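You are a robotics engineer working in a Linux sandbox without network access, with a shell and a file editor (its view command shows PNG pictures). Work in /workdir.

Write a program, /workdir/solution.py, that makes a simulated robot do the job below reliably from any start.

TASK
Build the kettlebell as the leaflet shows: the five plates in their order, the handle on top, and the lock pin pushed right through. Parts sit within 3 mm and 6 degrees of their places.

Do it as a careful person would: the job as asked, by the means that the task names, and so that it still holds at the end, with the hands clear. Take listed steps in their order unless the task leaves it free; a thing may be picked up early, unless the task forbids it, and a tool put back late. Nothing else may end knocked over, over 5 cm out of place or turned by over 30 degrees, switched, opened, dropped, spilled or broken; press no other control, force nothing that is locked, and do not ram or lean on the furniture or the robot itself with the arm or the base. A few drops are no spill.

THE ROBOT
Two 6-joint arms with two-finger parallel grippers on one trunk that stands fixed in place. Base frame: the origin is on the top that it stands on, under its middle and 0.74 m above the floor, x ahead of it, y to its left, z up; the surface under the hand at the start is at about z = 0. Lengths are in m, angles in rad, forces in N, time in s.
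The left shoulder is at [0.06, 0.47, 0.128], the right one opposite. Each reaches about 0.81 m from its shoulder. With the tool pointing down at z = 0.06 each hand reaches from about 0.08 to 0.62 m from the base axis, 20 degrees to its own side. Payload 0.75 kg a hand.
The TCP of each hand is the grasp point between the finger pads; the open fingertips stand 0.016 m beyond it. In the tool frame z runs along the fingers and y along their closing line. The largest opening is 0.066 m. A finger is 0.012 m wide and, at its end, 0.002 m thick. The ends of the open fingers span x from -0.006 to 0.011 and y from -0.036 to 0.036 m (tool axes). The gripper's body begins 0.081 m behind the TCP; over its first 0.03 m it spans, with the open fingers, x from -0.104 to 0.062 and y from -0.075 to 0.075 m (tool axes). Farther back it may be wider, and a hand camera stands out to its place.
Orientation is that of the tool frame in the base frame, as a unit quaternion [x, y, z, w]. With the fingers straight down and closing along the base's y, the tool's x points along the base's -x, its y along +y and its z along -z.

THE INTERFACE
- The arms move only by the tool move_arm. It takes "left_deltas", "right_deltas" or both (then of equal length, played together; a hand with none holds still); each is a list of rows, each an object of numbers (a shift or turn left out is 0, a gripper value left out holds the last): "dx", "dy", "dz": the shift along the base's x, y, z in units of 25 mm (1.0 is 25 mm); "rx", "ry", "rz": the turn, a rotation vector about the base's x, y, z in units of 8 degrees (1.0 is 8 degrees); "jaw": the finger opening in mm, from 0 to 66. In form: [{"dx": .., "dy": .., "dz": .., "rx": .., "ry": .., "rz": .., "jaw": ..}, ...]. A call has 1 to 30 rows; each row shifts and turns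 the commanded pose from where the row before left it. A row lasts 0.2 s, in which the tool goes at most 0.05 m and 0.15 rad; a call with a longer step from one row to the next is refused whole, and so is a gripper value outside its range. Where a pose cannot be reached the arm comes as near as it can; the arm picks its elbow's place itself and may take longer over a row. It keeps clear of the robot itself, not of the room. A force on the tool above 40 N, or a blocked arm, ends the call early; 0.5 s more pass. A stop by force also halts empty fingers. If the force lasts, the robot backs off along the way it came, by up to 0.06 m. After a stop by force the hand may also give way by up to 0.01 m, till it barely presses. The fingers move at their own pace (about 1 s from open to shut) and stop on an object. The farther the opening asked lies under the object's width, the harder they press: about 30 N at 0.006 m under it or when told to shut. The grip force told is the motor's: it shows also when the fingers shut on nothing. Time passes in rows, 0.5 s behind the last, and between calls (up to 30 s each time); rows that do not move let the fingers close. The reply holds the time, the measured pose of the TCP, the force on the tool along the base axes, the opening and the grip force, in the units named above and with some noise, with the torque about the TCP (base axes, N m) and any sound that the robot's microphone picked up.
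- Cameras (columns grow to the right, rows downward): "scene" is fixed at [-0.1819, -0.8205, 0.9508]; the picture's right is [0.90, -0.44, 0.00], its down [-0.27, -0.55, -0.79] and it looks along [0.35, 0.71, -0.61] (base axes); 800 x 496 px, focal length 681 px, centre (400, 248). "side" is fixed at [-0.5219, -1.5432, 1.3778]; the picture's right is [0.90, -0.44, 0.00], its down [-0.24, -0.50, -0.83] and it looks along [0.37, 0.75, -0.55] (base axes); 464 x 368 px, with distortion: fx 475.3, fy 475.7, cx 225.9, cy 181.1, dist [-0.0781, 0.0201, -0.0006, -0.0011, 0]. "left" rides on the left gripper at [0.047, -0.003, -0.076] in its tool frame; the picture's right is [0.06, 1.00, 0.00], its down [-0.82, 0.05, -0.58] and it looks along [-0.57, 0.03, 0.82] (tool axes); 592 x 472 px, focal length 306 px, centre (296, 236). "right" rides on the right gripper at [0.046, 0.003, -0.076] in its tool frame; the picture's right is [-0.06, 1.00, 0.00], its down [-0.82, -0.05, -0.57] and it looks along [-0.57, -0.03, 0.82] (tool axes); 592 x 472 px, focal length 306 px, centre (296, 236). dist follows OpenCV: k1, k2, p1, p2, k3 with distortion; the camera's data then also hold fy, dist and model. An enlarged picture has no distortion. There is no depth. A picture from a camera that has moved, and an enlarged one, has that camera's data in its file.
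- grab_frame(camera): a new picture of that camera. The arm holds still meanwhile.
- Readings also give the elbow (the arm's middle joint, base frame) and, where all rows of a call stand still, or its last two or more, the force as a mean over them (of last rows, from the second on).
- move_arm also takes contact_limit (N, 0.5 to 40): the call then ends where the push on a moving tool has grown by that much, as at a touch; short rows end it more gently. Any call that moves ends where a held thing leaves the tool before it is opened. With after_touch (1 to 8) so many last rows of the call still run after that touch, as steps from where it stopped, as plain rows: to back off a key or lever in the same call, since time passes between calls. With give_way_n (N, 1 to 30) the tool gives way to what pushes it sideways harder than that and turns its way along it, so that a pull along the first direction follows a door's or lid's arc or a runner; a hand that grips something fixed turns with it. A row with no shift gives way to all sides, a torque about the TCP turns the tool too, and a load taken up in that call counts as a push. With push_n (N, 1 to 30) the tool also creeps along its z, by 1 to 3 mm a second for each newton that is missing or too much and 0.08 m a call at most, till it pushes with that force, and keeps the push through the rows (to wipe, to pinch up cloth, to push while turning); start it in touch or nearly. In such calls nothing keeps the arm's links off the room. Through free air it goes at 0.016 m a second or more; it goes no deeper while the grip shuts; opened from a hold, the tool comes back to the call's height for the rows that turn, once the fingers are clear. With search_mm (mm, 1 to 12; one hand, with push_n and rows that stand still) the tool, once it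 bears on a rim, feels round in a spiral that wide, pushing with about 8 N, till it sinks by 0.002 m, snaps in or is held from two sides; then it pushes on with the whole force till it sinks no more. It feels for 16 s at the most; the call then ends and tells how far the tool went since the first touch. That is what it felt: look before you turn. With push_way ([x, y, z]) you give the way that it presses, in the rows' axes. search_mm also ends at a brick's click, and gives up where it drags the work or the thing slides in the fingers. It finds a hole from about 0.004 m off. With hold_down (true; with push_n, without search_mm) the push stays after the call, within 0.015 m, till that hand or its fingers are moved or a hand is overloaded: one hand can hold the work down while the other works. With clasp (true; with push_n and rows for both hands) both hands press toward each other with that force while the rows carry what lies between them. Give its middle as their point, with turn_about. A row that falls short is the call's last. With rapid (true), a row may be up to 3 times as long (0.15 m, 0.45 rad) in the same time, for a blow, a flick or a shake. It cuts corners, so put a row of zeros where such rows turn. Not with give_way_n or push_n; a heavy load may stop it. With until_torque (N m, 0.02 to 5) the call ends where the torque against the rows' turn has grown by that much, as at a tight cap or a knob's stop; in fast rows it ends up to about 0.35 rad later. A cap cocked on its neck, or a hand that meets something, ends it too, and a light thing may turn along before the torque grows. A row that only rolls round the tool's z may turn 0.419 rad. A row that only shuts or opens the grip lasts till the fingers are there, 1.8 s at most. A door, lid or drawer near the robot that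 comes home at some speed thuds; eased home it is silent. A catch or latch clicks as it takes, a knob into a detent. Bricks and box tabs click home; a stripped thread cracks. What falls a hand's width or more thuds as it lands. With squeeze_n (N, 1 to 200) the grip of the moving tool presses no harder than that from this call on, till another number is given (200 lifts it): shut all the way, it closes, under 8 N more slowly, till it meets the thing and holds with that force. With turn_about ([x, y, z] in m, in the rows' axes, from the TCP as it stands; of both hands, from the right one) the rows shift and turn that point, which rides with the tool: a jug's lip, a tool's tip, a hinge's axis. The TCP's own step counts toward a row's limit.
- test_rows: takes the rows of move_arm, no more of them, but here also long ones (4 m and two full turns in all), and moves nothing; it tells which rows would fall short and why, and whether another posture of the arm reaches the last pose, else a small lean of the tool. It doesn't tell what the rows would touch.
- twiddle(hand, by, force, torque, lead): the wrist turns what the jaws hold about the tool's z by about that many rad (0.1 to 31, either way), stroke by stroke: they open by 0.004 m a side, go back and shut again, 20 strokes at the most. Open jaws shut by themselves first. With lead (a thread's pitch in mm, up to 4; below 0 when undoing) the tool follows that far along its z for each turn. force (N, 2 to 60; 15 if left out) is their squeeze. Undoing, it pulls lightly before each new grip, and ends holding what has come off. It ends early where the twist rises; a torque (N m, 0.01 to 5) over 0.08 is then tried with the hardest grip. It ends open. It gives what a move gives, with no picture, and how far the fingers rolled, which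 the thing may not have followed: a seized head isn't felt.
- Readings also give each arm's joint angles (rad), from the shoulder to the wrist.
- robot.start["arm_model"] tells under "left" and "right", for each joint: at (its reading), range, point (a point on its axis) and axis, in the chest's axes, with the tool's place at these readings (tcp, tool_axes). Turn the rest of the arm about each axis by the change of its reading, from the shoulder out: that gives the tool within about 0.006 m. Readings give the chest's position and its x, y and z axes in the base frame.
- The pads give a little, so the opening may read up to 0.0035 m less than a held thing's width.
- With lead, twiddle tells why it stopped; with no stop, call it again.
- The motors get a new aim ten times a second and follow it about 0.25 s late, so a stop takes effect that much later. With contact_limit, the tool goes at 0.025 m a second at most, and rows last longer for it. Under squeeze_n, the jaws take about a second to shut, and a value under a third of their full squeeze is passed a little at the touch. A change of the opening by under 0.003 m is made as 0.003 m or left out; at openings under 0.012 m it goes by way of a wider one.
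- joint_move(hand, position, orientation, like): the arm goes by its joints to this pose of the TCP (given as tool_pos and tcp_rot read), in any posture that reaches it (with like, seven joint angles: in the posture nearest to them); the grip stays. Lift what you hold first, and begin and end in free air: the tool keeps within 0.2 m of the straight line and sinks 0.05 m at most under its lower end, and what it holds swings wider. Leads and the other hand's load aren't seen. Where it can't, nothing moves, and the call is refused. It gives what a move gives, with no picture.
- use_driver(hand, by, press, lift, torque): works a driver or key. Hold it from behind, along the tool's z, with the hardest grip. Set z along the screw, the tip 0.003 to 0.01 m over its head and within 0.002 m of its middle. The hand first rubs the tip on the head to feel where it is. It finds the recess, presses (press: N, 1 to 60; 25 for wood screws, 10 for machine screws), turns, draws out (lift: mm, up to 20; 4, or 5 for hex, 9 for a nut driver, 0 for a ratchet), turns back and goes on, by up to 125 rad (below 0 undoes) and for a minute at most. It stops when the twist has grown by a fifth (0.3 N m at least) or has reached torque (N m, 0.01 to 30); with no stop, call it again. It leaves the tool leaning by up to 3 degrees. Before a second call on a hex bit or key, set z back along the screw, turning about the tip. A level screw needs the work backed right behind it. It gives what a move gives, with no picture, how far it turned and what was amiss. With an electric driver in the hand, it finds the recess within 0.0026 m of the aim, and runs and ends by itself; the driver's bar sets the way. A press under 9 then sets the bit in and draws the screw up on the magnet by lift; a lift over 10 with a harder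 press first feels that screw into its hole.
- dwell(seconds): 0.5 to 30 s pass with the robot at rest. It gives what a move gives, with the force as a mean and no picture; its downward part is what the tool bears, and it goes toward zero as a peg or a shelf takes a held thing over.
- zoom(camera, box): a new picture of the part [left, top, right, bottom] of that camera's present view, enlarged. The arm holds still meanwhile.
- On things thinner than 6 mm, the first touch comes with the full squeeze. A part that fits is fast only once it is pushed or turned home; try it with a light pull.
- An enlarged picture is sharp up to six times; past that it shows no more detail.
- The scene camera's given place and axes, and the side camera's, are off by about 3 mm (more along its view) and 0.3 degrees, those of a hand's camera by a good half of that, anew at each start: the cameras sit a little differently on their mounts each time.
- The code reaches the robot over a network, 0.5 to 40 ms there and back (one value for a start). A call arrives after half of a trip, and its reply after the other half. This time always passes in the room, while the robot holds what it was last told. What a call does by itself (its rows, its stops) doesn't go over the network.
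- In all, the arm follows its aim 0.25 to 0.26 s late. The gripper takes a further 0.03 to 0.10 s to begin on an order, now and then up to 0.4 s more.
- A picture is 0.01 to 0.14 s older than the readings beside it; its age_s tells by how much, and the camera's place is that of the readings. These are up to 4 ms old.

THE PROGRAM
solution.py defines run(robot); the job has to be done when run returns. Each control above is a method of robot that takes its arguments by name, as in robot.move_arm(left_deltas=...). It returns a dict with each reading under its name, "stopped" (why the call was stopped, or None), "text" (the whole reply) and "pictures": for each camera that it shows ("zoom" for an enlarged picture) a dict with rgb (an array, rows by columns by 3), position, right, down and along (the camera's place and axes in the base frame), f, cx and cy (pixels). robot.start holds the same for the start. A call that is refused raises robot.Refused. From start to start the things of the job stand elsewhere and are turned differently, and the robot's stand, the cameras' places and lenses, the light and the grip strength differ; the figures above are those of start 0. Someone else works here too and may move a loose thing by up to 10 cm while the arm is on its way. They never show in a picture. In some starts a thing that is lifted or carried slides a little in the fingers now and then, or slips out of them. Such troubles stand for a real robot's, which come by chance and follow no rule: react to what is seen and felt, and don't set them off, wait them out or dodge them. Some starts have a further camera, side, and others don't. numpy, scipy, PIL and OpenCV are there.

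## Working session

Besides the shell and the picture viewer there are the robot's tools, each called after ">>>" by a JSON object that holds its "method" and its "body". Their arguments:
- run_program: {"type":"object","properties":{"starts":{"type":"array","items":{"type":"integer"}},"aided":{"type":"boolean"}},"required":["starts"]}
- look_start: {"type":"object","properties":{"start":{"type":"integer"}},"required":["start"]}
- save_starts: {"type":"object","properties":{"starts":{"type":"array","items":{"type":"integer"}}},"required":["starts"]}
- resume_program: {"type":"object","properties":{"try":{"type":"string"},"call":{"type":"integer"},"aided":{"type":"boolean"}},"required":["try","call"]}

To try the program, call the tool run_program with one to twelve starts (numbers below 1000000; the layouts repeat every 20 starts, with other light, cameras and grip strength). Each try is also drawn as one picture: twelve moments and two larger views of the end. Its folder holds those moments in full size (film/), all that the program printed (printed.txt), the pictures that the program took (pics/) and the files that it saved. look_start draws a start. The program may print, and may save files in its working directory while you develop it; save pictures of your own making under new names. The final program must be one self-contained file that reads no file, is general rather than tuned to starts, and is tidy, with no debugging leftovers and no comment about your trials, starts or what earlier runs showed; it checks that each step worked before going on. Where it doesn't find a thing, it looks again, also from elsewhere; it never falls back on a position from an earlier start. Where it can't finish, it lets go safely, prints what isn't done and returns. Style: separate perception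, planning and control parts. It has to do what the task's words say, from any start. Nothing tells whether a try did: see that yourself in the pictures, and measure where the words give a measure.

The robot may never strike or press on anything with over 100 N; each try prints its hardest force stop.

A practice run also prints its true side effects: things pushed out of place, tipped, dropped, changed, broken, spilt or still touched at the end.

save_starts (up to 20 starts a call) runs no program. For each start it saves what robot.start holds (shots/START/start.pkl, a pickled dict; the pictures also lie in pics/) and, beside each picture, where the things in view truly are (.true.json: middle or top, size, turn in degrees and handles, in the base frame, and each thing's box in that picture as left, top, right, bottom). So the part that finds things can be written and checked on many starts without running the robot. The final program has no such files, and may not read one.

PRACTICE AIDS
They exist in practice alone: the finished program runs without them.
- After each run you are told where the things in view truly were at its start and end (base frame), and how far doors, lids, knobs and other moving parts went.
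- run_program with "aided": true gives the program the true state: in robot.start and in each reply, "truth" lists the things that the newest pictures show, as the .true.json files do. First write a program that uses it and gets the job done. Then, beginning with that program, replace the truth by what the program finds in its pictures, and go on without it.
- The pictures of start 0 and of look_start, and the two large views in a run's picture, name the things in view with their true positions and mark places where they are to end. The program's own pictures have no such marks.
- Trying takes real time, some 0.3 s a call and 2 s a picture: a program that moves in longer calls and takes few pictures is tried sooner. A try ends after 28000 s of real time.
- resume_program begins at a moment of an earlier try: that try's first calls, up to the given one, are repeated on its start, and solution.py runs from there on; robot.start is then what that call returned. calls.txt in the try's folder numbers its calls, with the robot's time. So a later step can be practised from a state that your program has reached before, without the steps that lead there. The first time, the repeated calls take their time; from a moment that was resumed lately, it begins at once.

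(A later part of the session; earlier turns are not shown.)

```bash
cd /workdir; cat src/e_kin.py; sed -n 1,260p src/f_plan.py
```

```text
# ----------------------------------------------------------------------------------------------
# Planning: the arm's kinematics and what is wrong with its readings
# ----------------------------------------------------------------------------------------------

class Chain:
    """One arm's joints. `errors` holds its root's displacement, joint offsets and camera mount."""

    ERROR_SPREAD = np.r_[[3 * MM] * 3, [0.3 * DEG] * 3, np.array([1.5, 1, 1, 2.5, 2.5, 2.5]) * DEG,
                         [1.5 * MM] * 2, 3 * MM, [0.2 * DEG] * 3]

    def __init__(self, model, chest):
        self.used = [i for i, (low, high) in enumerate(model["range"]) if high > low]
        self.limits = np.array(model["range"])[self.used]
        self.zero = np.array(model["at"])[self.used]
        self.axes = unit(np.array(model["axis"])[self.used]) @ chest[:3, :3].T
        self.points = apply(chest, np.array(model["point"])[self.used])
        self.tool = chest @ pose(model["tcp"], Rotation.from_matrix(np.array(model["tool_axes"]).T).as_matrix())
        self.shoulder = self.points[1]
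        self.mount = np.eye(4)  # the camera in the tool frame
        self.errors = np.zeros(18)

    def linkage(self, q):
        """Tool pose, joint axes and joint points by the readings' own model."""
        rotation, shift, axes, points = np.eye(3), np.zeros(3), [], []
        for axis, point, angle in zip(self.axes, self.points, q - self.zero):
            axes.append(rotation @ axis)
            points.append(rotation @ point + shift)
            rotation = rotation @ turn(axis * angle)
            shift = points[-1] - rotation @ point
        return pose(shift, rotation) @ self.tool, np.array(axes), np.array(points)

    def root(self):
        return nudged(pose(self.shoulder), self.errors[:6]) @ pose(-self.shoulder)

    def true_tool(self, q):
        return self.root() @ self.linkage(q + self.errors[6:12])[0]

    def true_camera(self, q):
        return self.true_tool(q) @ self.mount @ nudged(np.eye(4), self.errors[12:])

    def jacobian(self, q):
        tool, axes, points = self.linkage(q)
        return tool, swings(axes, points, tool[:3, 3])

    def solve(self, tool, seed):
        """Joint readings at which the readings' model puts the tool there, or None."""
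        q = np.array(seed, float)
        for _ in range(30):
            now, jacobian = self.jacobian(q)
            step = step_between(now, tool)
            if np.abs(step).max() < 1e-6:
                return q
            change = np.linalg.solve(jacobian.T @ jacobian + 1e-6 * np.eye(6), jacobian.T @ step)
            q += change * min(1.0, 0.5 / np.abs(change).max())
            q[2] = max(q[2], self.limits[2, 0])
        return None

    def reach(self, tool, seed=None):
        """Joint readings that truly put the tool there, elbow up and wrist bent down, or None."""
        tool = inv(self.root()) @ tool
        wrist = apply(tool, apply(inv(self.tool), self.points[4])) - self.shoulder
        if np.linalg.norm(wrist) > sum(np.linalg.norm(self.points[i] - self.points[2]) for i in (1, 4)):
            return None
        q = self.solve(tool, self.first_guess(tool, wrist) if seed is None else seed + self.errors[6:12])
        if q is None:
            return None
        q -= self.errors[6:12]
        q[5] = (q[5] + np.pi) % (2 * np.pi) - np.pi
        return q if self.ease(q) > 0 else None

    def first_guess(self, tool, wrist):
        home = self.points[4] - self.shoulder
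        swing = np.arctan2(wrist[1], wrist[0]) - np.arctan2(home[1], home[0])
        q = np.array([self.zero[0] + swing * np.sign(self.axes[0, 2]), 0.2, 1.4, 0.0, 1.5, 0.0])
        now, axes, _ = self.linkage(q)
        q[5] = np.arctan2(np.cross(now[:3, 0], tool[:3, 0]) @ axes[5], now[:3, 0] @ tool[:3, 0])
        return q

    def ease(self, q):
        """Distance (rad) from the joints' limits, the stretched elbow and the straight wrist."""
        return min((q - self.limits[:, 0]).min() - 0.05, (self.limits[:, 1] - q).min() - 0.05,
                   q[2] - 0.55, q[4] - 0.25, 2.0 - abs(q[3]))

    def moment(self, q, mass):
        """What the arm and a load of that mass weigh on the shoulder, in kg m."""
        tool, _, points = self.linkage(q)
        radii = np.linalg.norm((np.array([points[2], points[4], tool[:3, 3]]) - self.shoulder)[:, :2], axis=1)
        return radii @ (0.8, 0.76, 0.4 + mass)

    def error_slopes(self, q, camera, place):
        """How a thing at that place, as this camera locates it, steps with each of the errors."""
        _, axes, points = self.linkage(q + self.errors[6:12])
        root, lens = self.root(), camera[:3, :3].T
        return np.hstack([slides(np.eye(3)), swings(np.eye(3), self.shoulder, place),
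                          swings(axes @ root[:3, :3].T, apply(root, points), place),
                          slides(lens), swings(lens, camera[:3, 3], place)])


def slides(axes):
    return np.c_[axes, np.zeros_like(axes)].T


def swings(axes, points, place):
    return np.c_[np.cross(axes, place - points), axes].T


class Sighting:
    """A hand's picture of the kettlebell's base, kept to fit the arm's errors to."""

    def __init__(self, chain, view, q):
        self.chain, self.view, self.q = chain, view, q
        self.seen = self.whiten = None

    def calibrated_view(self):
        self.view.frame = self.chain.true_camera(self.q)
        self.view.blockers[0] = (self.view.blockers[0][0], self.chain.true_tool(self.q))
        return self.view

    def measure(self, base):
        """Finds the base in the camera's frame, and what takes a step of it to standard deviations."""
        fit = sight_base(self.calibrated_view(), base, [])
        self.seen = fit and inv(self.view.frame) @ fit.frame
        if fit:
            spread = fit.spread / 4 + np.diag(np.r_[[0.25 * MM] * 3, [0.08 * DEG] * 3] ** 2)
            self.whiten = np.linalg.inv(np.linalg.cholesky(spread))


def calibrate(chains, sightings, base):
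    """Fits the chains' errors and the base's place on the table to the sightings. Gives that place."""
    sightings = [sighting for sighting in sightings if sighting.seen is not None]
    prior = np.diag(np.r_[np.tile(Chain.ERROR_SPREAD ** -2, len(chains)), 1, 1, 1])
    on_table, weights = np.eye(6)[:, [0, 1, 5]], np.ones(len(sightings))
    for _ in range(8 if sightings else 0):
        slopes, misses = np.zeros((len(sightings), 6, len(prior))), []
        for slope, sighting in zip(slopes, sightings):
            chain = sighting.chain
            camera, first = chain.true_camera(sighting.q), 18 * chains.index(chain)
            misses.append(sighting.whiten @ step_between(camera @ sighting.seen, base))
            slope[:, first:first + 18] = sighting.whiten @ chain.error_slopes(sighting.q, camera, base[:3, 3])
            slope[:, -3:] = -sighting.whiten @ on_table
        slope = (slopes * weights[:, None, None]).reshape(-1, len(prior))
        present = np.r_[np.concatenate([chain.errors for chain in chains]), 0, 0, 0]
        change = np.linalg.solve(slope.T @ slope + prior,
                                 slope.T @ (np.array(misses) * weights[:, None]).ravel() - prior @ present)
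        for index, chain in enumerate(chains):
            chain.errors = chain.errors + change[18 * index:18 * index + 18]
        base = nudged(base, on_table @ change[-3:])
        misfits = np.linalg.norm(np.array(misses) - slopes @ change, axis=1)
        weights = 1 / np.sqrt(1 + (misfits / max(4.0, 2 * np.median(misfits))) ** 4)
    if len(sightings) > 12: log("    misfits", misfits)  # dev
    return base


# ----------------------------------------------------------------------------------------------
# Planning: keeping clear of things
# ----------------------------------------------------------------------------------------------

CRUISE_HEIGHT = 135 * MM  # above every loose part
FREE_GAP = 15 * MM
MOST_MOMENT = 1.16  # kg m that a shoulder lifts


def skin(shape, spacing):
    """Points spread over a shape's surface, the outermost one of each cell of a grid."""
    points = []
    for solid in shape.solids:
        for a, b, c in solid.vertices[ConvexHull(solid.vertices).simplices]:
            n = int(np.linalg.norm([b - a, c - a, c - b], axis=1).max() / spacing * 1.5) + 1
            points += [a + (b - a) * i / n + (c - a) * j / n for i in range(n + 1) for j in range(n + 1 - i)]
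    points = np.array(points)
    points = points[np.argsort(-np.linalg.norm(points - points.mean(axis=0), axis=1))]
    return points[np.unique(np.round(points / spacing), axis=0, return_index=True)[1]]


@functools.lru_cache(maxsize=None)
def hand_skin(opening_mm):
    """Points on the hand in the tool frame, and the room that each needs: little at the fingertips."""
    points = np.vstack([skin(finger_shape(opening_mm * MM), 9 * MM), skin(PALM, 16 * MM)])
    return points, np.interp(-points[:, 2], (0, 80 * MM, 200 * MM), (1 * MM, 6 * MM, 12 * MM))


@functools.lru_cache(maxsize=None)
def part_skin(kind):
    return skin(SHAPES[kind], 10 * MM)


def key_points(kind):
    """The points of a part that a watching camera has to see: of the handle its block, of the pin its shaft."""
    points = part_skin(kind)
    return points[points[:, 0] > 20 * MM] if kind == "pin" else points[points[:, 2] < 30 * MM]


def clearance(kind, frame, obstacles):
    """How far a part at that pose is from the nearest of some (shape, pose) pairs."""
    return min(solid.distance(apply(inv(place) @ frame, part_skin(kind))).min()
               for shape, place in obstacles for solid in shape.solids)


def limbs(chain, q):
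    """Upper arm and forearm as (from, to, radius)."""
    shoulder, elbow, _, wrist = apply(chain.root(), chain.linkage(q + chain.errors[6:12])[2][1:5])
    return (shoulder, elbow, 60 * MM), (elbow, wrist, 42 * MM)


def arm_bodies(chain, q, opening):
    """The whole arm as (shape, pose) pairs, to keep clear of or to tell what it hides."""
    solids = []
    for start, end, radius in limbs(chain, q):
        way = unit(end - start)
        solids.append(Solid(np.vstack([circle(start - way * radius * 0.7, way, radius, 8),
                                       circle(end + way * radius * 0.7, way, radius, 8)])))
    tool = chain.true_tool(q)
    return [(Shape(solids), np.eye(4)), (PALM, tool), (finger_shape(opening), tool)]


class Space:
    """Tells how much room one arm has, with its fingers open so far and with its load."""

    def __init__(self, chain, obstacles, opening=OPEN, load=None):
        self.chain = chain
        self.points, self.needs = hand_skin(round(opening / MM))
        if load is not None:
            carried = apply(load.frame, part_skin(load.kind))
            self.points, self.needs = np.vstack([self.points, carried]), np.r_[self.needs, np.zeros(len(carried))]
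        self.solids = [(solid, inv(frame)) for shape, frame in obstacles for solid in shape.solids]
        self.middles = np.array([apply(inv(into), solid.middle) for solid, into in self.solids])
        self.radii = np.array([solid.radius for solid, _ in self.solids])

    def gap(self, q, enough=30 * MM):
        """The least spare room, counted up to `enough`; below zero something is too near."""
        (_, _, thick), (elbow, wrist, thin) = limbs(self.chain, q)
        points = np.vstack([apply(self.chain.true_tool(q), self.points), np.linspace(elbow, wrist, 8)])
        needs = np.r_[self.needs, thick, np.full(7, thin)]
        least = min(enough, (points[:, 2] - needs).min())
        near = cdist(self.middles, points) - self.radii[:, None] - needs < least
        for index in np.flatnonzero(near.any(axis=1)):
            solid, into = self.solids[index]
            least = min(least, (solid.distance(apply(into, points[near[index]])) - needs[near[index]]).min())
        return least

    def line(self, start, end, seed=None):
        """Joint readings along a straight line of the tool, or None where it is out of reach or blocked."""
        path = straight(self.chain, start, end, seed, 12 * MM)
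        return path if path is not None and all(self.gap(q, 1 * MM) > 0 for q in path) else None

    def toll(self, corners, least, most):
        """The cost of a way through joint readings; infinite unless its room grows from `least` at the ends to `most`."""
        path = through(self.chain, corners, 20 * MM)
        tools = [self.chain.true_tool(q) for q in path]
        steps = np.diff([tool[:3, 3] for tool in tools], axis=0)
        lows = np.array([apply(tool, self.points)[:, 2].min() for tool in tools[1:]])
        for q, tool in zip(path, tools):
            from_ends = min(sum(gap_between(tool, end) * np.array([1, 0.1])) for end in (tools[0], tools[-1]))
            if self.gap(q) < min(most, least + from_ends / 5):
                return np.inf
        low_flight = np.linalg.norm(steps[:, :2], axis=1) @ np.clip((CRUISE_HEIGHT - lows) / (20 * MM), 0, 1)
        return np.linalg.norm(steps, axis=1).sum() + 0.1 * np.abs(np.diff(path, axis=0)).max(axis=1).sum() + 6 * low_flight

    def raised(self, q, height):
        """The posture with the hand that much higher: straight up where that is easy, else by the shoulder."""
        above = self.chain.reach(shifted(self.chain.true_tool(q), Z * height), q)
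        if above is not None and above[2] > 0.9:
            return above
        swung = q + np.array([0, -1, 0, 0, 1, 0]) * height / 0.5
        return np.clip(swung, self.chain.limits[:, 0] + 0.05, self.chain.limits[:, 1] - 0.05)

    def route(self, start, goal):
        """Joint readings to pass through on a free way to the goal, or None."""
        least = min(self.gap(start), self.gap(goal)) - 2 * MM
        heights = (0, 0.05, 0.11, 0.2)
        ways = [[start, self.raised(start, up), self.raised(goal, down), goal]
                for up, down in sorted(itertools.product(heights, heights), key=sum)]
        folded = [np.r_[q[0], -0.35, 1.75, 0, 1.6, q[5]] for q in (start, goal)]
        detours = [[way[0], way[1], *middle, way[2], way[3]] for way in ways[::5]
                   for middle in (folded[:1], folded[1:], folded)]
        for most, choice in itertools.product((FREE_GAP, 4 * MM), (ways, detours)):
            tolls = [self.toll(way, least, most) for way in choice]
            if np.isfinite(min(tolls)):
                return choice[int(np.argmin(tolls))][1:]
        return None


def straight(chain, start, end, seed=None, spacing=5 * MM):
    """Joint readings that take the tool straight from one pose to another, or None."""
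    step = step_between(start, end)
    count = int(np.ceil(max(np.linalg.norm(step[:3]), 0.2 * np.linalg.norm(step[3:]), 1e-9) / spacing))
    path = []
    for share in np.linspace(0, 1, count + 1):
        seed = chain.reach(nudged(start, step * share), seed)
        if seed is None:
            return None
        path.append(seed)
    return path


def sweep(chain, start, end):
    """A bound on how far the hand goes between two joint readings, its turn included."""
    return np.abs(end - start) @ np.array([0.5, 0.5, 0.4, 0.2, 0.2, 0.15]) / 1.5


def through(chain, corners, spacing):
    """Joint readings from corner to corner, about `spacing` apart."""
    path = [corners[0]]
    for start, end in zip(corners, corners[1:]):
        path += list(np.linspace(start, end, int(np.ceil(sweep(chain, start, end) / spacing)) + 1)[1:])
    return np.array(path if len(path) > 1 else path * 2)


# ----------------------------------------------------------------------------------------------
# Planning: how to take a part and where to put it
# ----------------------------------------------------------------------------------------------

DOWN = pose(rotation=np.diag([-1.0, 1.0, -1.0]))
WIDTHS = {**dict.fromkeys(PLATE_LENGTHS, 56 * MM), "handle": 25 * MM, "pin": 22 * MM}
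APPROACH, LIFT, RETREAT = 60 * MM, 45 * MM, 45 * MM
BLOCK_HALF_WIDTH = 28 * MM
FINGERTIP, PUSH_OPENING, PUSH_GAP = 16 * MM, 14 * MM, 12 * MM


def opening_for(kind):
    return min(OPEN, WIDTHS[kind] + 22 * MM)


def plate_grasp(lean):
    height = (3 + 6 * np.cos(lean) + 6.5 * abs(np.sin(lean))) * MM
    return pose(Z * height) @ spin(Y, lean) @ DOWN @ pose(-Z * 10 * MM)


def drag_grasps():
    """(cost, tool pose) pairs that hold a plate well enough to drag it: also off its middle or askew."""
    askew = ((0, 0), (6, 2.5), (-6, 2.5), (12, 0), (-12, 0))
    return [((lean * DEG) ** 2 + (along / 80) ** 2 + (roll / 20) ** 2,
             pose(np.array([along, 0, rise]) * MM) @ spin(X, roll * DEG) @ plate_grasp(lean * DEG))
            for along, lean, (roll, rise) in itertools.product((0, -35, 35), range(-45, 46, 15), askew)]


def push_tools(thing, way):
    """(cost, tool pose) pairs with the fingertips just behind a part that is to be pushed that way."""
    bulk, points = SHAPES[thing.kind].solids[0], part_skin(thing.kind)
    middle, points = apply(thing.frame, bulk.middle), apply(thing.frame, points[bulk.distance(points) < 1 * MM])
    in_line = points[np.abs((points - middle) @ np.cross(Z, way)) < 14 * MM]
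    hindmost = in_line[(in_line @ way).argmin()]
    behind = standing(*(middle + way * ((hindmost - middle) @ way - PUSH_GAP))[:2], np.arctan2(way[1], way[0]))
    heights = max(in_line[in_line @ way < hindmost @ way + 5 * MM, 2].mean() - 5 * MM, 5 * MM) + np.array([0, 6 * MM])
    return [((lean * DEG) ** 2 + 20 * height, behind @ pose(Z * height) @ spin(Y, lean * DEG) @ spin(X, roll * DEG)
             @ spin(Z, flip) @ DOWN @ pose(-Z * FINGERTIP))
            for height, (lean, roll), flip in itertools.product(
                heights, ((0, 0), (-25, 0), (-50, 0), (-15, 30), (-15, -30)), (0, np.pi))]


def grasps(kind):
    """(cost, tool pose in the part's frame) pairs, the best first."""
    found = []
    if kind in PLATE_LENGTHS:
        found = [(lean ** 2, plate_grasp(lean)) for lean in np.arange(-48, 49, 8) * DEG]
    elif kind == "handle":
        for lean, roll in itertools.product(np.arange(-60, 61, 15) * DEG, np.arange(-100, 101, 20) * DEG):
            found.append((lean ** 2 + roll ** 2,
                          pose(Z * BAR_HEIGHT) @ spin(X, roll) @ spin(Y, lean) @ DOWN @ pose(-Z * 5 * MM)))
    else:
        for lean, flip in itertools.product(np.array([12, 20, 30, 40, 50, 65]) * DEG, (0, np.pi)):
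            found.append(((lean - 45 * DEG) ** 2, pose(-X * 16 * MM) @ spin(Y, -lean) @ spin(Z, flip) @ DOWN
                          @ pose(-Z * 9 * MM)))
    return sorted(found, key=lambda pair: pair[0])


@dataclass
class Seat:
    """Where a part goes. It gets there along `way`, by a run-up and then `depth` along the post or hole."""
    frame: np.ndarray
    way: np.ndarray
    depth: float
    run_up: float

    def before(self, distance):
        return shifted(self.frame, -self.way * distance)

    @property
    def entrance(self):
        return self.before(self.depth + self.run_up)

    def remaining(self, frame):
        return (self.frame[:3, 3] - frame[:3, 3]) @ self.way

    def guides(self, frame):
        """Whether a part at that pose is already on the post or in the hole."""
        remaining = self.remaining(frame)
        return remaining < self.depth - 2 * MM and gap_between(self.before(remaining), frame)[0] < 8 * MM

    def holds(self, kind, frame):
        """Whether a part at that pose is home."""
        angle = gap_between(self.nearest(kind, frame).frame, frame)[1]
        return self.guides(frame) and -4 * MM < self.remaining(frame) < 2.3 * MM and angle < 5.5 * DEG

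    def nearest(self, kind, frame):
        """This seat, turned as near to a part's pose as the part's symmetry allows."""
        if kind == "pin":
            axis = np.cross(frame[:3, 0], self.frame[:3, 0])
            swing = unit(axis) * np.arctan2(np.linalg.norm(axis), frame[:3, 0] @ self.frame[:3, 0])
            return replace(self, frame=pose(self.frame[:3, 3], turn(swing) @ frame[:3, :3]))
        return replace(self, frame=most_alike(kind, self.frame, frame))


def seat_for(step, base):
    """The seat of the part that comes at this step of ORDER."""
    height = BASE_TOP + min(step, ORDER.index("handle")) * PLATE_THICKNESS
    if ORDER[step] != "pin":
        return Seat(base @ pose(Z * height), -Z, POST_TOP - height, 25 * MM)
    across = base[:3, 1] * np.sign(base[0, 1])
    middle = apply(base, Z * (height + CROSS_HOLE))
    frame = pose(middle - across * BLOCK_HALF_WIDTH, np.c_[across, np.cross(Z, across), Z])
```

```bash
cd /workdir; sed -n 260,470p src/f_plan.py; cat src/g_arm.py
```

```text
    frame = pose(middle - across * BLOCK_HALF_WIDTH, np.c_[across, np.cross(Z, across), Z])
    return Seat(frame, across, SHAFT_LENGTH, 20 * MM)


def spare_seats(kind, rest, near, obstacles):
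    """Free places on the table for a part that rests in a certain way: near a point and between the arms first."""
    places = [np.array([x, y, 0]) for x in np.arange(0.14, 0.5, 0.03) for y in np.arange(-0.36, 0.37, 0.03)]
    for place in sorted(places, key=lambda place: np.linalg.norm(place - near) + 2 * abs(place[1])):
        for yaw in np.array([0, 90, 45, -45]) * DEG:
            frame = standing(*place[:2], yaw) @ rest
            if clearance(kind, frame, obstacles) > 30 * MM:
                yield Seat(frame, -Z, 0.0, LIFT)


def table_stance(kind):
    return stance(kind, pitch=7 if kind == "pin" else 0)


@dataclass
class Move:
    """A way for one hand to take a part and put it on a seat, or to drag or push it by `pull`."""
    hand: str
    thing: Thing
    source: np.ndarray  # the part's frame where it lies
    grasp: np.ndarray   # the tool in that frame
    cost: float
    seat: Seat = None
    pull: np.ndarray = None
    pushes: bool = False

    @property
    def opening(self):
        return PUSH_OPENING if self.pushes else opening_for(self.thing.kind)


def awkwardness(chain, path):
    """A cost for postures in which the arm is stretched, its wrist is straight or its forearm rolled."""
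    return max(0.02 / (chain.ease(q) + 0.05) + 0.05 * q[3] ** 2 + 3 * max(0.0, 1.1 - q[2]) ** 2 for q in path)


def strain(chain, path, kind):
    """The cost of carrying a part through these postures; infinite where the shoulder can't lift it."""
    spare = MOST_MOMENT - max(chain.moment(q, MASSES[kind]) for q in (path[0], path[-1]))
    return awkwardness(chain, path) + 40 * max(0.0, 0.1 - spare) ** 2 if spare > 0 else np.inf


def pick_cost(space, kind, tool):
    paths = [space.line(tool, end) for end in (tool @ pose(-Z * APPROACH), shifted(tool, Z * LIFT))]
    if any(path is None for path in paths):
        return np.inf
    return strain(space.chain, paths[1], kind) + 0.002 / (space.gap(paths[0][1]) + 2 * MM)


def place_cost(space, kind, seat, grasp):
    tool = seat.before(4 * MM) @ grasp
    way_in = space.line(seat.entrance @ grasp, tool)
    way_out = way_in and space.line(tool, tool @ pose(-Z * RETREAT), way_in[-1])
    if way_out is None:
        return np.inf
    return strain(space.chain, way_in, kind) + 0.002 / (min(map(space.gap, way_in[:-1])) + 2 * MM)


def best_seat(space, kind, seat, grasp):
    """(cost, seat) for the best of the alike ways to seat a part that is held by this grasp."""
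    seats = [replace(seat, frame=frame) for frame in likenesses(kind, seat.frame)]
    return min(((place_cost(space, kind, alike, grasp), alike) for alike in seats), key=lambda pair: pair[0])


def best_pick(space, thing, grasp):
    """(cost, frame) for the best of the alike ways to pick a thing up by this grasp."""
    picks = [(pick_cost(space, thing.kind, frame @ grasp), frame) for frame in likenesses(thing.kind, thing.frame)]
    return min(picks, key=lambda pair: pair[0])


def spaces_round(thing, chains, obstacles, opening=None):
    opening = opening or opening_for(thing.kind)
    return {hand: Space(chain, obstacles[hand] + [thing.body], opening) for hand, chain in chains.items()}


def plan_transfer(chains, obstacles, thing, seat):
    """The best way to bring a thing to its seat in one grasp, or None. obstacles: for each hand."""
    best = Move("", thing, thing.frame, np.eye(4), np.inf)
    for hand, at_source in spaces_round(thing, chains, obstacles).items():
        at_seat = Space(chains[hand], obstacles[hand], opening_for(thing.kind))
        for cost, grasp in grasps(thing.kind):
            if cost >= best.cost:
                break
            picking, source = best_pick(at_source, thing, grasp)
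            if cost + picking < best.cost:
                placing, target = best_seat(at_seat, thing.kind, seat, grasp)
                if cost + picking + placing < best.cost:
                    best = Move(hand, thing, source, grasp, cost + picking + placing, target)
    return best if np.isfinite(best.cost) else None


def lifting_cost(chains, obstacles, thing):
    return min(cost + best_pick(space, thing, grasp)[0]
               for space in spaces_round(thing, chains, obstacles).values() for cost, grasp in grasps(thing.kind))


def plan_relay(chains, obstacles, thing, seat):
    """A transfer to a free place from which another grasp or the other hand gets the thing to its seat."""
    if np.isinf(lifting_cost(chains, obstacles, thing)):
        return None
    around, relays = [body for bodies in obstacles.values() for body in bodies], []
    for spare in itertools.islice(spare_seats(thing.kind, table_stance(thing.kind), thing.place, around), 0, 150, 3):
        onward = plan_transfer(chains, obstacles, Thing(thing.kind, spare.frame), seat)
        first = onward and plan_transfer(chains, obstacles, thing, spare)
        if first:
            relays.append(replace(first, cost=first.cost + onward.cost))
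        if len(relays) == 6:
            break
    return min(relays, key=lambda relay: relay.cost, default=None)


def free_pulls(thing, obstacles):
    """Shifts along the table, the shortest first, that take a part clear of things and not into any."""
    least = min(clearance(thing.kind, thing.frame, obstacles), 5 * MM) - 1.5 * MM
    for length, way in itertools.product(np.arange(30, 151, 20) * MM, ALL_ROUND):
        pull = turn(Z * way) @ X * length
        gaps = [clearance(thing.kind, shifted(thing.frame, pull * share), obstacles) for share in np.linspace(0, 1, 7)]
        if min(gaps) > least and gaps[-1] > 10 * MM:
            yield pull


def contacts(spaces, thing, tools):
    """Those of some (cost, tool pose) pairs at a part that a hand gets to, as moves, the best first."""
    found = []
    for (hand, space), (cost, tool) in itertools.product(spaces.items(), tools):
        path = space.line(tool, tool @ pose(-Z * APPROACH))
        if path is not None:
            cost += awkwardness(space.chain, path) + 0.002 / (space.gap(path[1]) + 2 * MM)
            found.append(Move(hand, thing, thing.frame, inv(thing.frame) @ tool, cost))
    return sorted(found, key=lambda move: move.cost)


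def best_pull(chains, obstacles, thing, opening, contacts_for):
    """The best move along the table that brings a part to where a hand lifts it with ease, or None."""
    best = Move("", thing, thing.frame, np.eye(4), np.inf)
    spaces = {hand: Space(chain, obstacles[hand], opening) for hand, chain in chains.items()}
    for pull in free_pulls(thing, obstacles["left"] + obstacles["right"]):
        settled = standing(*(thing.place + pull)[:2], heading(thing.frame)) @ table_stance(thing.kind)
        cost = 5 * np.linalg.norm(pull) + lifting_cost(chains, obstacles, Thing(thing.kind, settled))
        for move in contacts_for(pull) if cost + 0.2 < best.cost else ():
            if cost + move.cost >= best.cost:
                break
            start, space = move.source @ move.grasp, spaces[move.hand]
            end = shifted(start, pull)
            if space.line(start, end) and space.line(end, end @ pose(-Z * RETREAT)):
                best = replace(move, cost=cost + move.cost, pull=pull)
    return best if np.isfinite(best.cost) else None


def plan_drag(chains, obstacles, thing, seat):
    """For a plate that is too far off or too near something to be lifted: it is gripped and dragged."""
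    if thing.kind not in PLATE_LENGTHS or seat.guides(thing.frame):
        return None
    tools = [(cost, frame @ grasp) for cost, grasp in drag_grasps() for frame in likenesses(thing.kind, thing.frame)]
    holds = contacts(spaces_round(thing, chains, obstacles), thing, tools)
    return best_pull(chains, obstacles, thing, OPEN, lambda pull: holds) if holds else None


def plan_push(chains, obstacles, thing, seat):
    """For a part that the fingers don't fit round: it is pushed with their tips."""
    if seat.guides(thing.frame):
        return None
    spaces = spaces_round(thing, chains, obstacles, PUSH_OPENING)
    move = best_pull(chains, obstacles, thing, PUSH_OPENING,
                     lambda pull: contacts(spaces, thing, push_tools(thing, unit(pull))))
    return move and replace(move, pushes=True)


# ----------------------------------------------------------------------------------------------
# Planning: where to look from
# ----------------------------------------------------------------------------------------------

def vantages(space, target, distances):
    """Joint readings from which the hand's camera has the target in sight between the fingers."""
    chain, mount, found = space.chain, space.chain.mount, []
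    outward = np.arctan2(*(target - chain.shoulder)[1::-1])
    sight = mount[:3, :3] @ unit(np.array([0, 0.1, 1]))
    for distance, pitch, side, roll in itertools.product(distances, (0, -20, 15, 30, 45), (0, -22, 22),
                                                         (0, -35, 35, -70, 70, -110, 110, 180)):
        tool = spin(Z, outward) @ spin(X, side * DEG) @ spin(Y, -pitch * DEG) @ spin(Z, roll * DEG) @ DOWN
        tool = shifted(tool, target - apply(tool, mount[:3, 3] + sight * distance))
        q = chain.reach(tool) if apply(tool, space.points)[:, 2].min() > CRUISE_HEIGHT + FREE_GAP else None
        if q is not None and chain.ease(q) > 0.1 and space.gap(q) >= 2 * FREE_GAP:
            found.append(q)
    return found


def most_varied(postures, count):
    """Some of the postures, as unlike each other as they can be."""
    scaled, chosen = np.array(postures) * (3, 3, 3, 1.5, 1.5, 0.7), [0]
    while len(chosen) < min(count, len(postures)):
        chosen.append(int(cdist(scaled, scaled[chosen]).min(axis=1).argmax()))
    return [postures[index] for index in chosen]


def best_vantages(space, points, blockers, distances, elevation):
    """Vantages on some points, those first that look down at that angle and have least in the way."""
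    target = points.mean(axis=0)

    def cost(q):
        eye = space.chain.true_camera(q)[:3, 3]
        steepness = np.arcsin(unit(eye - target)[2])
        return (abs(steepness - elevation) + 0.1 * abs(q[5]) + 0.3 * abs(q[3]) + np.linalg.norm(eye - target)
                + 2 * hidden(eye, points, blockers, 0).mean())
    return sorted(vantages(space, target, distances), key=cost)


# ----------------------------------------------------------------------------------------------
# Control: one arm
# ----------------------------------------------------------------------------------------------

OUT_OF_REACH = "out of reach"


class Setback(Exception):
    """A step didn't work; a fresh look and another try may mend it."""


def row_for(step):
    values = np.r_[step[:3] / (25 * MM), step[3:] / (8 * DEG)]
    return dict(zip(("dx", "dy", "dz", "rx", "ry", "rz"), map(float, values)))


class Arm:
    """Moves one arm along joint readings, making up for the sag and the friction of its joints."""

    SAG = np.array([0, -14, -5, 0, -2, 0]) * 1e-3  # rad by which the command has to lead against gravity

    def __init__(self, robot, hand, on_reply):
        self.robot, self.hand, self.on_reply, start = robot, hand, on_reply, robot.start
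        chest = pose(start["chest position"], Rotation.from_matrix(np.array(start["chest axes"]).T).as_matrix())
        self.chain = Chain(start["arm_model"][hand], chest)
        self.take(start)
        self.lens = View(start["pictures"][hand])
        self.chain.mount = inv(self.chain.linkage(self.q)[0]) @ self.lens.frame
        self.command, self.sag, self.drag = self.q + self.SAG, self.SAG, np.zeros(6)
        self.load = None

    def take(self, reply):
        """Takes in the readings. The tool's pose is read more finely than the joints are."""
        def reading(name):
            return np.array(reply[f"{self.hand}_{name}"])
        joints = reading("joint angles")[self.chain.used]
        finer = self.chain.solve(pose(reading("tool_pos"), Rotation.from_quat(reading("tcp_rot")).as_matrix()), joints)
        self.q = finer if finer is not None and np.abs(finer - joints).max() < 0.03 else joints
        self.force, self.opening = reading("contact_force"), float(reading("grip_width"))

    @property
    def tool(self):
        return self.chain.true_tool(self.q)

    @property
    def held(self):
        """The load, in the base frame."""
        return Thing(self.load.kind, self.tool @ self.load.frame)

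    @property
    def friction(self):
        """The angles by which moving joints trail their commands."""
        moment = self.chain.moment(self.q, MASSES[self.load.kind] if self.load else 0.0)
        return np.array([2.5, 10 + 14 * moment, 7.5, 3, 4.5, 2]) * 1e-3

    @property
    def bodies(self):
        return arm_bodies(self.chain, self.q, self.opening)

    def send(self, rows, **options):
        reply = self.robot.move_arm(**{f"{self.hand}_deltas": rows}, **options)
        self.on_reply(reply)
        if reply["stopped"]: log('    STOP', self.hand, reply["t"], reply["stopped"], self.force, self.opening)  # dev
        if 'ound' in reply["text"] or 'hear' in reply["text"]: log('    TEXT', [l for l in reply["text"].split('\n') if 'ound' in l or 'hear' in l])  # dev
        return reply["stopped"]

    def commands_for(self, path):
        """The joint commands that lead through a path, each within one row's step of the last."""
        commands, drag, friction = [self.command], self.drag, self.friction
        for before, after in zip([self.q, *path], path):
            drag = np.clip(drag + 10 * (after - before), -friction, friction)
            goal = after + self.sag + drag
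            distance, angle = gap_between(*(self.chain.linkage(q)[0] for q in (commands[-1], goal)))
            commands += list(np.linspace(commands[-1], goal, 2 + int(max(distance / 0.04, angle / 0.12)))[1:])
        return commands

    def follow(self, path, touching=False, **options):
        """Goes through the joint readings, one a row. Gives why it was stopped, or None."""
        commands, before, stopped = self.commands_for(path), self.q, None
        tools = [self.chain.linkage(q)[0] for q in commands]
        rows = [row_for(step_between(start, end)) for start, end in zip(tools, tools[1:])]
        for first in range(0, len(rows), 30):
            stopped = stopped or self.send(rows[first:first + 30], **options)
        self.command = commands[-1]
        if stopped:
            log('      at', self.q * 57.3, 'to', path[-1] * 57.3, 'n', len(rows), [np.round((c - self.q) * 57.3, 1) for c in commands[:9:2]])  # dev
            self.command = self.q if "measured" in stopped else self.nearest_command(commands)
        moved = self.q - before if len(path) < 2 or stopped else path[-1] - path[-2]
        self.drag = np.where(np.abs(moved) > 2e-3, np.sign(moved) * self.friction,
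                             np.clip(self.command - self.q - self.sag, -self.friction, self.friction))
        if not stopped and not touching:
            self.sag = np.clip(self.command - self.q - self.drag, self.SAG - 0.04, self.SAG + 0.04)
            self.command = self.q + self.sag + self.drag
        if self.load is not None and self.opening < WIDTHS[self.load.kind] - 8 * MM:
            kind, self.load = self.load.kind, None
            raise Setback(f"the {kind} part slipped out of the {self.hand} hand")
        return stopped

    def nearest_command(self, commands):
        """A stop leaves the command on the rows' line, as far along as the tool got."""
        line = through(self.chain, commands, 0.5 * MM)
        here = self.chain.linkage(self.q)[0][:3, 3]
        return min(line, key=lambda q: np.linalg.norm(self.chain.linkage(q)[0][:3, 3] - here))

    def travel(self, corners):
        """Goes through free air, starting and ending gently."""
        dense = through(self.chain, [self.q, *corners], 2 * MM)
        count = 3 + len(dense) // 11
        shares = np.sin(np.linspace(0, np.pi / 2, count + 1)[1:]) ** 2
        return self.follow(dense[np.round(shares * (len(dense) - 1)).astype(int)])

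    def glide(self, tool, spacing=10 * MM, **options):
        """Takes the tool straight to a pose. Gives why it didn't get there, or None."""
        path = straight(self.chain, self.tool, tool, self.q, spacing)
        return OUT_OF_REACH if path is None else self.follow(path[1:], **options)

    def grip(self):
        self.send([{"jaw": 0.0}])

    def open_to(self, opening):
        if abs(self.opening - opening) > 3 * MM:
            self.send([{"jaw": float(opening / MM)}])

    def box_round(self, points):
        """The part of this hand's picture that shows these points."""
        pixels, size = self.lens.pixels(apply(inv(self.chain.true_camera(self.q)), points)), self.lens.size
        half = size / 2 * np.clip(((np.ptp(pixels, axis=0) + 24) / size).max(), 1 / 6, 1)
        middle = np.clip((pixels.min(axis=0) + pixels.max(axis=0)) / 2, half, size - half)
        return [int(value) for value in np.r_[middle - half, middle + half]]

    def look(self, points=None):
        """A picture of this hand's camera, enlarged on some points if given, placed where the camera truly is."""
        if points is None:
            view = View(self.robot.grab_frame(camera=self.hand)["pictures"][self.hand])
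        else:
            view = View(self.robot.zoom(camera=self.hand, box=self.box_round(points))["pictures"]["zoom"])
        view.frame, view.blockers = self.chain.true_camera(self.q), [(finger_shape(self.opening), self.tool)]
        return view
```

```bash
cd /workdir; cat src/h_bench.py
```

```text
# ----------------------------------------------------------------------------------------------
# Control: both arms at the table, getting about and looking
# ----------------------------------------------------------------------------------------------

REST = np.array([0.25, -0.45, 1.7, 0.0, 1.7, 0.0])
CLOSE_LOOK = 8 * MM


class Bench:
    """Takes the arms round each other and the things, and keeps the inventory up to date."""

    def __init__(self, robot):
        self.robot = robot
        self.arms = {hand: Arm(robot, hand, self.take) for hand in ("left", "right")}
        self.chains = {hand: arm.chain for hand, arm in self.arms.items()}
        self.stock = Inventory([chain.shoulder for chain in self.chains.values()])
        self.scene_error = np.zeros(3)

    @property
    def seat(self):
        """The seat of the next part."""
        return seat_for(len(self.stock.built), self.stock.base.frame)

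    def take(self, reply):
        for arm in self.arms.values():
            arm.take(reply)

    def other(self, arm):
        return self.arms["right" if arm.hand == "left" else "left"]

    def nearest_first(self, place):
        return sorted(self.arms.values(), key=lambda arm: np.linalg.norm(arm.chain.shoulder - place))

    def space(self, arm, extra=(), opening=None):
        other = self.other(arm)
        obstacles = [*self.stock.bodies(), *other.bodies, *([other.held.body] if other.load else []), *extra]
        return Space(arm.chain, obstacles, arm.opening if opening is None else opening, arm.load)

    def go(self, arm, goal):
        """Travels to a posture by a free way."""
        for _ in range(3):
            way = None if goal is None else self.space(arm).route(arm.q, goal)
            if way is None:
                raise Setback(f"the {arm.hand} arm finds no free way")
            if not arm.travel(way):
                return
            if np.linalg.norm(arm.force) > 15:
                break
        raise Setback(f"the {arm.hand} arm was stopped on its way")

    def park(self, *arms):
        for arm in sorted(arms or self.arms.values(), key=lambda arm: -arm.tool[2, 3]):
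            if np.abs(arm.q - REST).max() > 0.1:
                self.go(arm, REST)

    def look(self, arm, points=None):
        view = arm.look(points)
        view.blockers += self.other(arm).bodies
        return view

    def look_from_afar(self):
        view = View(self.robot.grab_frame(camera="scene")["pictures"]["scene"])
        view.frame = shifted(view.frame, -self.scene_error)
        view.blockers = [body for arm in self.arms.values() for body in arm.bodies]
        return view

    def aim(self, arm, points, distances, elevation, blockers, keep_clear=()):
        """Takes a free hand's camera to where it sees some points. Tells if it got there."""
        if arm.load is not None:
            return False
        for q in best_vantages(self.space(arm, keep_clear, OPEN), points, blockers, distances, elevation)[:5]:
            if self.space(arm).route(arm.q, q):
                self.go(arm, q)
                arm.open_to(OPEN)
                return True
        return False

    def look_at(self, place, distances=(0.27, 0.34)):
        """A view down on a place from the nearer hand that gets there, or None."""
        points = place + circle(Z * 15 * MM, Z, 30 * MM, 8)
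        for arm in self.nearest_first(place):
            self.park(self.other(arm))
            if self.aim(arm, points, distances, 75 * DEG, [thing.body for thing in self.stock.kettlebell]):
                return self.look(arm)
        return None

    def look_from_the_side(self, points):
        """Views of some points on the kettlebell, one from each free hand."""
        views = []
        for arm in self.arms.values():
            self.park(self.other(arm))
            if self.aim(arm, points, (0.26, 0.32), 35 * DEG, self.stock.bodies()):
                views.append(self.look(arm))
        return views

    def sweep(self, near):
        """Views of the whole table: from afar, then from the hands, beginning near a place."""
        self.park()
        yield self.look_from_afar()
        places = [np.array([x, y, 0]) for x in (0.1, 0.28, 0.46) for y in (-0.36, -0.12, 0.12, 0.36)]
        for place in [near * (1, 1, 0), *sorted(places, key=lambda place: np.linalg.norm(place - near))]:
            view = self.look_at(place, (0.38, 0.45))
            if view:
                yield view

    def find_base(self):
        for view in self.sweep(X * 0.3):
            guesses = candidates("base", [np.eye(4)], view, self.stock.bodies())
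            fits = list(filter(None, (sight_base(view, guess, []) for guess in guesses)))
            if fits:
                frame = max(fits, key=lambda fit: fit.merit).frame
                return Thing("base", standing(*frame[:2, 3], heading(frame)))
        raise Setback("the kettlebell's base is nowhere to be seen")

    def take_bearings(self):
        """Finds the base, learns each arm's errors from views of it, and then finds the other things."""
        stock, chains, sightings = self.stock, list(self.chains.values()), []
        stock.base, stock.loose = None, []
        stock.base = base = self.find_base()
        stock.loose = [Thing("fence", pose(X * (base.place[0] + 0.14)))]
        for arm in self.arms.values():
            self.park(self.other(arm))
            arm.open_to(OPEN)
            choice = vantages(self.space(arm), apply(base.frame, Z * 0.04), (0.2, 0.26, 0.33, 0.4))
            for q in most_varied(choice, 7) if choice else ():
                if self.space(arm).route(arm.q, q):
                    self.go(arm, q)
                    sightings.append(Sighting(arm.chain, self.look(arm), arm.q))
                    sightings[-1].measure(base.frame)
                    base.frame = calibrate(chains, sightings, base.frame)
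        for sighting in sightings:
            sighting.measure(base.frame)
        base.frame = calibrate(chains, sightings, base.frame)
        if any(sum(s.chain is chain and s.seen is not None for s in sightings) < 3 for chain in chains):
            raise Setback("the hands' cameras don't show the base well enough")
        self.park()
        scene = self.look_from_afar()
        fit = refine("base", base.frame, scene, slack=np.r_[[20 * MM] * 3, [0.2 * DEG] * 3], off_by=30 * MM)
        if fit:
            self.scene_error += fit.frame[:3, 3] - base.place
            scene.frame = shifted(scene.frame, base.place - fit.frame[:3, 3])
        stock.loose = []
        for view in [scene] + [sighting.calibrated_view() for sighting in sightings]:
            stock.update(view)
        if not stock.of_kind("leaflet"):
            stock.loose.append(Thing("fence", pose(X * (base.place[0] + 0.29))))
        log('bearings', six(base.frame), self.scene_error * 1000, [(t.kind, six(t.frame)[[0, 1, 2, 5]], np.round(t.doubt * 1000)) for t in stock.loose])  # dev

    def find_kettlebell(self):
        """Looks where the kettlebell stands now: it may have been pushed or moved."""
        stock = self.stock
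        for view in self.sweep(stock.base.place):
            base = sight_kettlebell([view], stock.kettlebell, [])
            if base is None:
                continue
            known = stock.base.frame
            stock.move_kettlebell(base)
            views = self.look_from_the_side(apply(base, part_skin("base")))
            base = sight_kettlebell(views, stock.kettlebell, []) if views else None
            moved = base is not None and np.any(np.array(gap_between(known, base)) > (1.5 * MM, 1 * DEG))
            stock.move_kettlebell(base if moved else known)
            if base is not None:
                return views
        raise Setback("the kettlebell is nowhere to be seen")

    def find(self, kind, near):
        """The loose parts of a kind, each looked at from close by."""
        stock, views = self.stock, self.sweep(near)
        for looks in itertools.count():
            for thing in stock.of_kind(kind):
                if thing.doubt > CLOSE_LOOK and thing in stock.loose:
                    self.inspect(thing)
            if stock.of_kind(kind) and (not stock.lacks(kind) or looks > 4):
                return stock.of_kind(kind)
            view = next(views, None)
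            if view is None:
                raise Setback(f"the {kind} part is nowhere to be seen")
            dump('update', view, stock)  # dev
            stock.update(view)
            log('  sweep', [(t.kind, six(t.frame)) for t in self.stock.of_kind(kind)])  # dev

    def inspect(self, thing):
        view = self.look_at(thing.place)
        if view:
            dump('inspect', view, self.stock, thing)  # dev
            self.stock.update(view, thing)
            log('  inspect', thing.kind, six(thing.frame), [(six(t.frame), np.round(t.doubt * 1000)) for t in self.stock.of_kind(thing.kind)])  # dev

    def post_watch(self, arm, seat):
        """Brings the free hand's camera to where it sees the other hand put a part on its seat."""
        watcher, grasp = self.other(arm), inv(arm.load.frame)
        tools = (seat.before(seat.depth) @ grasp, seat.frame @ grasp, seat.frame @ grasp @ pose(-Z * RETREAT))
        postures = [q for q in (arm.chain.reach(tool) for tool in tools) if q is not None]
        working = [body for q in postures for body in arm_bodies(arm.chain, q, OPEN)]
        points = apply(seat.before(seat.depth), key_points(arm.load.kind))
        blockers = arm_bodies(arm.chain, postures[0], arm.opening) + [t.body for t in self.stock.built]
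        self.aim(watcher, points, (0.26, 0.32, 0.38), 24 * DEG, blockers, working)

    def expect(self, thing, slack):
        """Where to seek a part, and the slack of that pose: in its hole the pin can only slide."""
        seat = self.seat
        if thing.kind == "pin" and seat.guides(thing.frame):
            on_axis = seat.nearest("pin", thing.frame).before(seat.remaining(thing.frame))
            return on_axis, np.r_[0.7 * MM + 5 * MM * np.abs(seat.way), [0.5 * DEG] * 3]
        return thing.frame, slack

    def sight(self, thing, view, anchored=True, tool=None, watching=False):
        """A part's pose as one view shows it, or None; if anchored, against the kettlebell in that view."""
        stock, spread = self.stock, np.diag(ARM_SLACK ** 2)
        others = [other for other in stock.kettlebell + stock.loose if other is not thing]
        dump('sight', thing, view, stock.kettlebell, others, anchored, tool, self.expect(thing, GRIP_SLACK))  # dev
        if anchored:
            fit = sight_anchor(stock.anchor, view, [t.body for t in (thing, *others) if t is not stock.anchor])
            log('      anchor %.2f %d' % (fit.support, fit.count), st6(step_between(stock.anchor.frame, fit.frame)))  # dev
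            if watching and fit.total > 120 and fit.support < 0.35:
                raise Setback("the kettlebell isn't where it was")
            view, spread = realigned(view, stock.anchor, fit, thing.place)
        fit = sight_part(thing.kind, *self.expect(thing, GRIP_SLACK), view, [other.body for other in others], tool)
        if fit:
            fit.spread = fit.spread + spread + np.diag(SHAPE_ERROR ** 2)
        log('      sight', thing.kind, fit and '%.2f %d %s sd %s' % (fit.support, fit.count, st6(step_between(thing.frame, fit.frame)), st6(np.sqrt(np.diag(fit.spread)))))  # dev
        return fit

    def gauge(self, thing, arm, watched=True):
        """The pose of a part in or just before a hand, from its own camera and the watching one; or None."""
        tool = arm.tool if arm.load else None
        fits = [self.sight(thing, self.look(arm), watched, tool)]
        if watched:
            thing.frame = fits[0].frame if fits[0] else thing.frame
            points = np.vstack([apply(t.frame, part_skin(t.kind)) for t in (thing, self.stock.anchor)])
            fits.append(self.sight(thing, self.look(self.other(arm), points), True, tool, watching=True))
        return blend(fits)

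    def seek_on_way(self, kind, views):
        """Enters and gives a part that the views show somewhere on the post or in the hole, if there is one."""
        seat, stock = self.seat, self.stock
        stock.loose = [thing for thing in stock.loose if not seat.guides(thing.frame)]
        trials = [[self.sight(Thing(kind, seat.before(up)), view) for view in views]
                  for up in np.arange(0, seat.depth, 6 * MM)]
        frame = blend(max(trials, key=lambda fits: sum(fit.merit for fit in fits if fit)))
        if frame is None:
            return None
        stock.loose.append(Thing(kind, frame))
        return stock.loose[-1]
```

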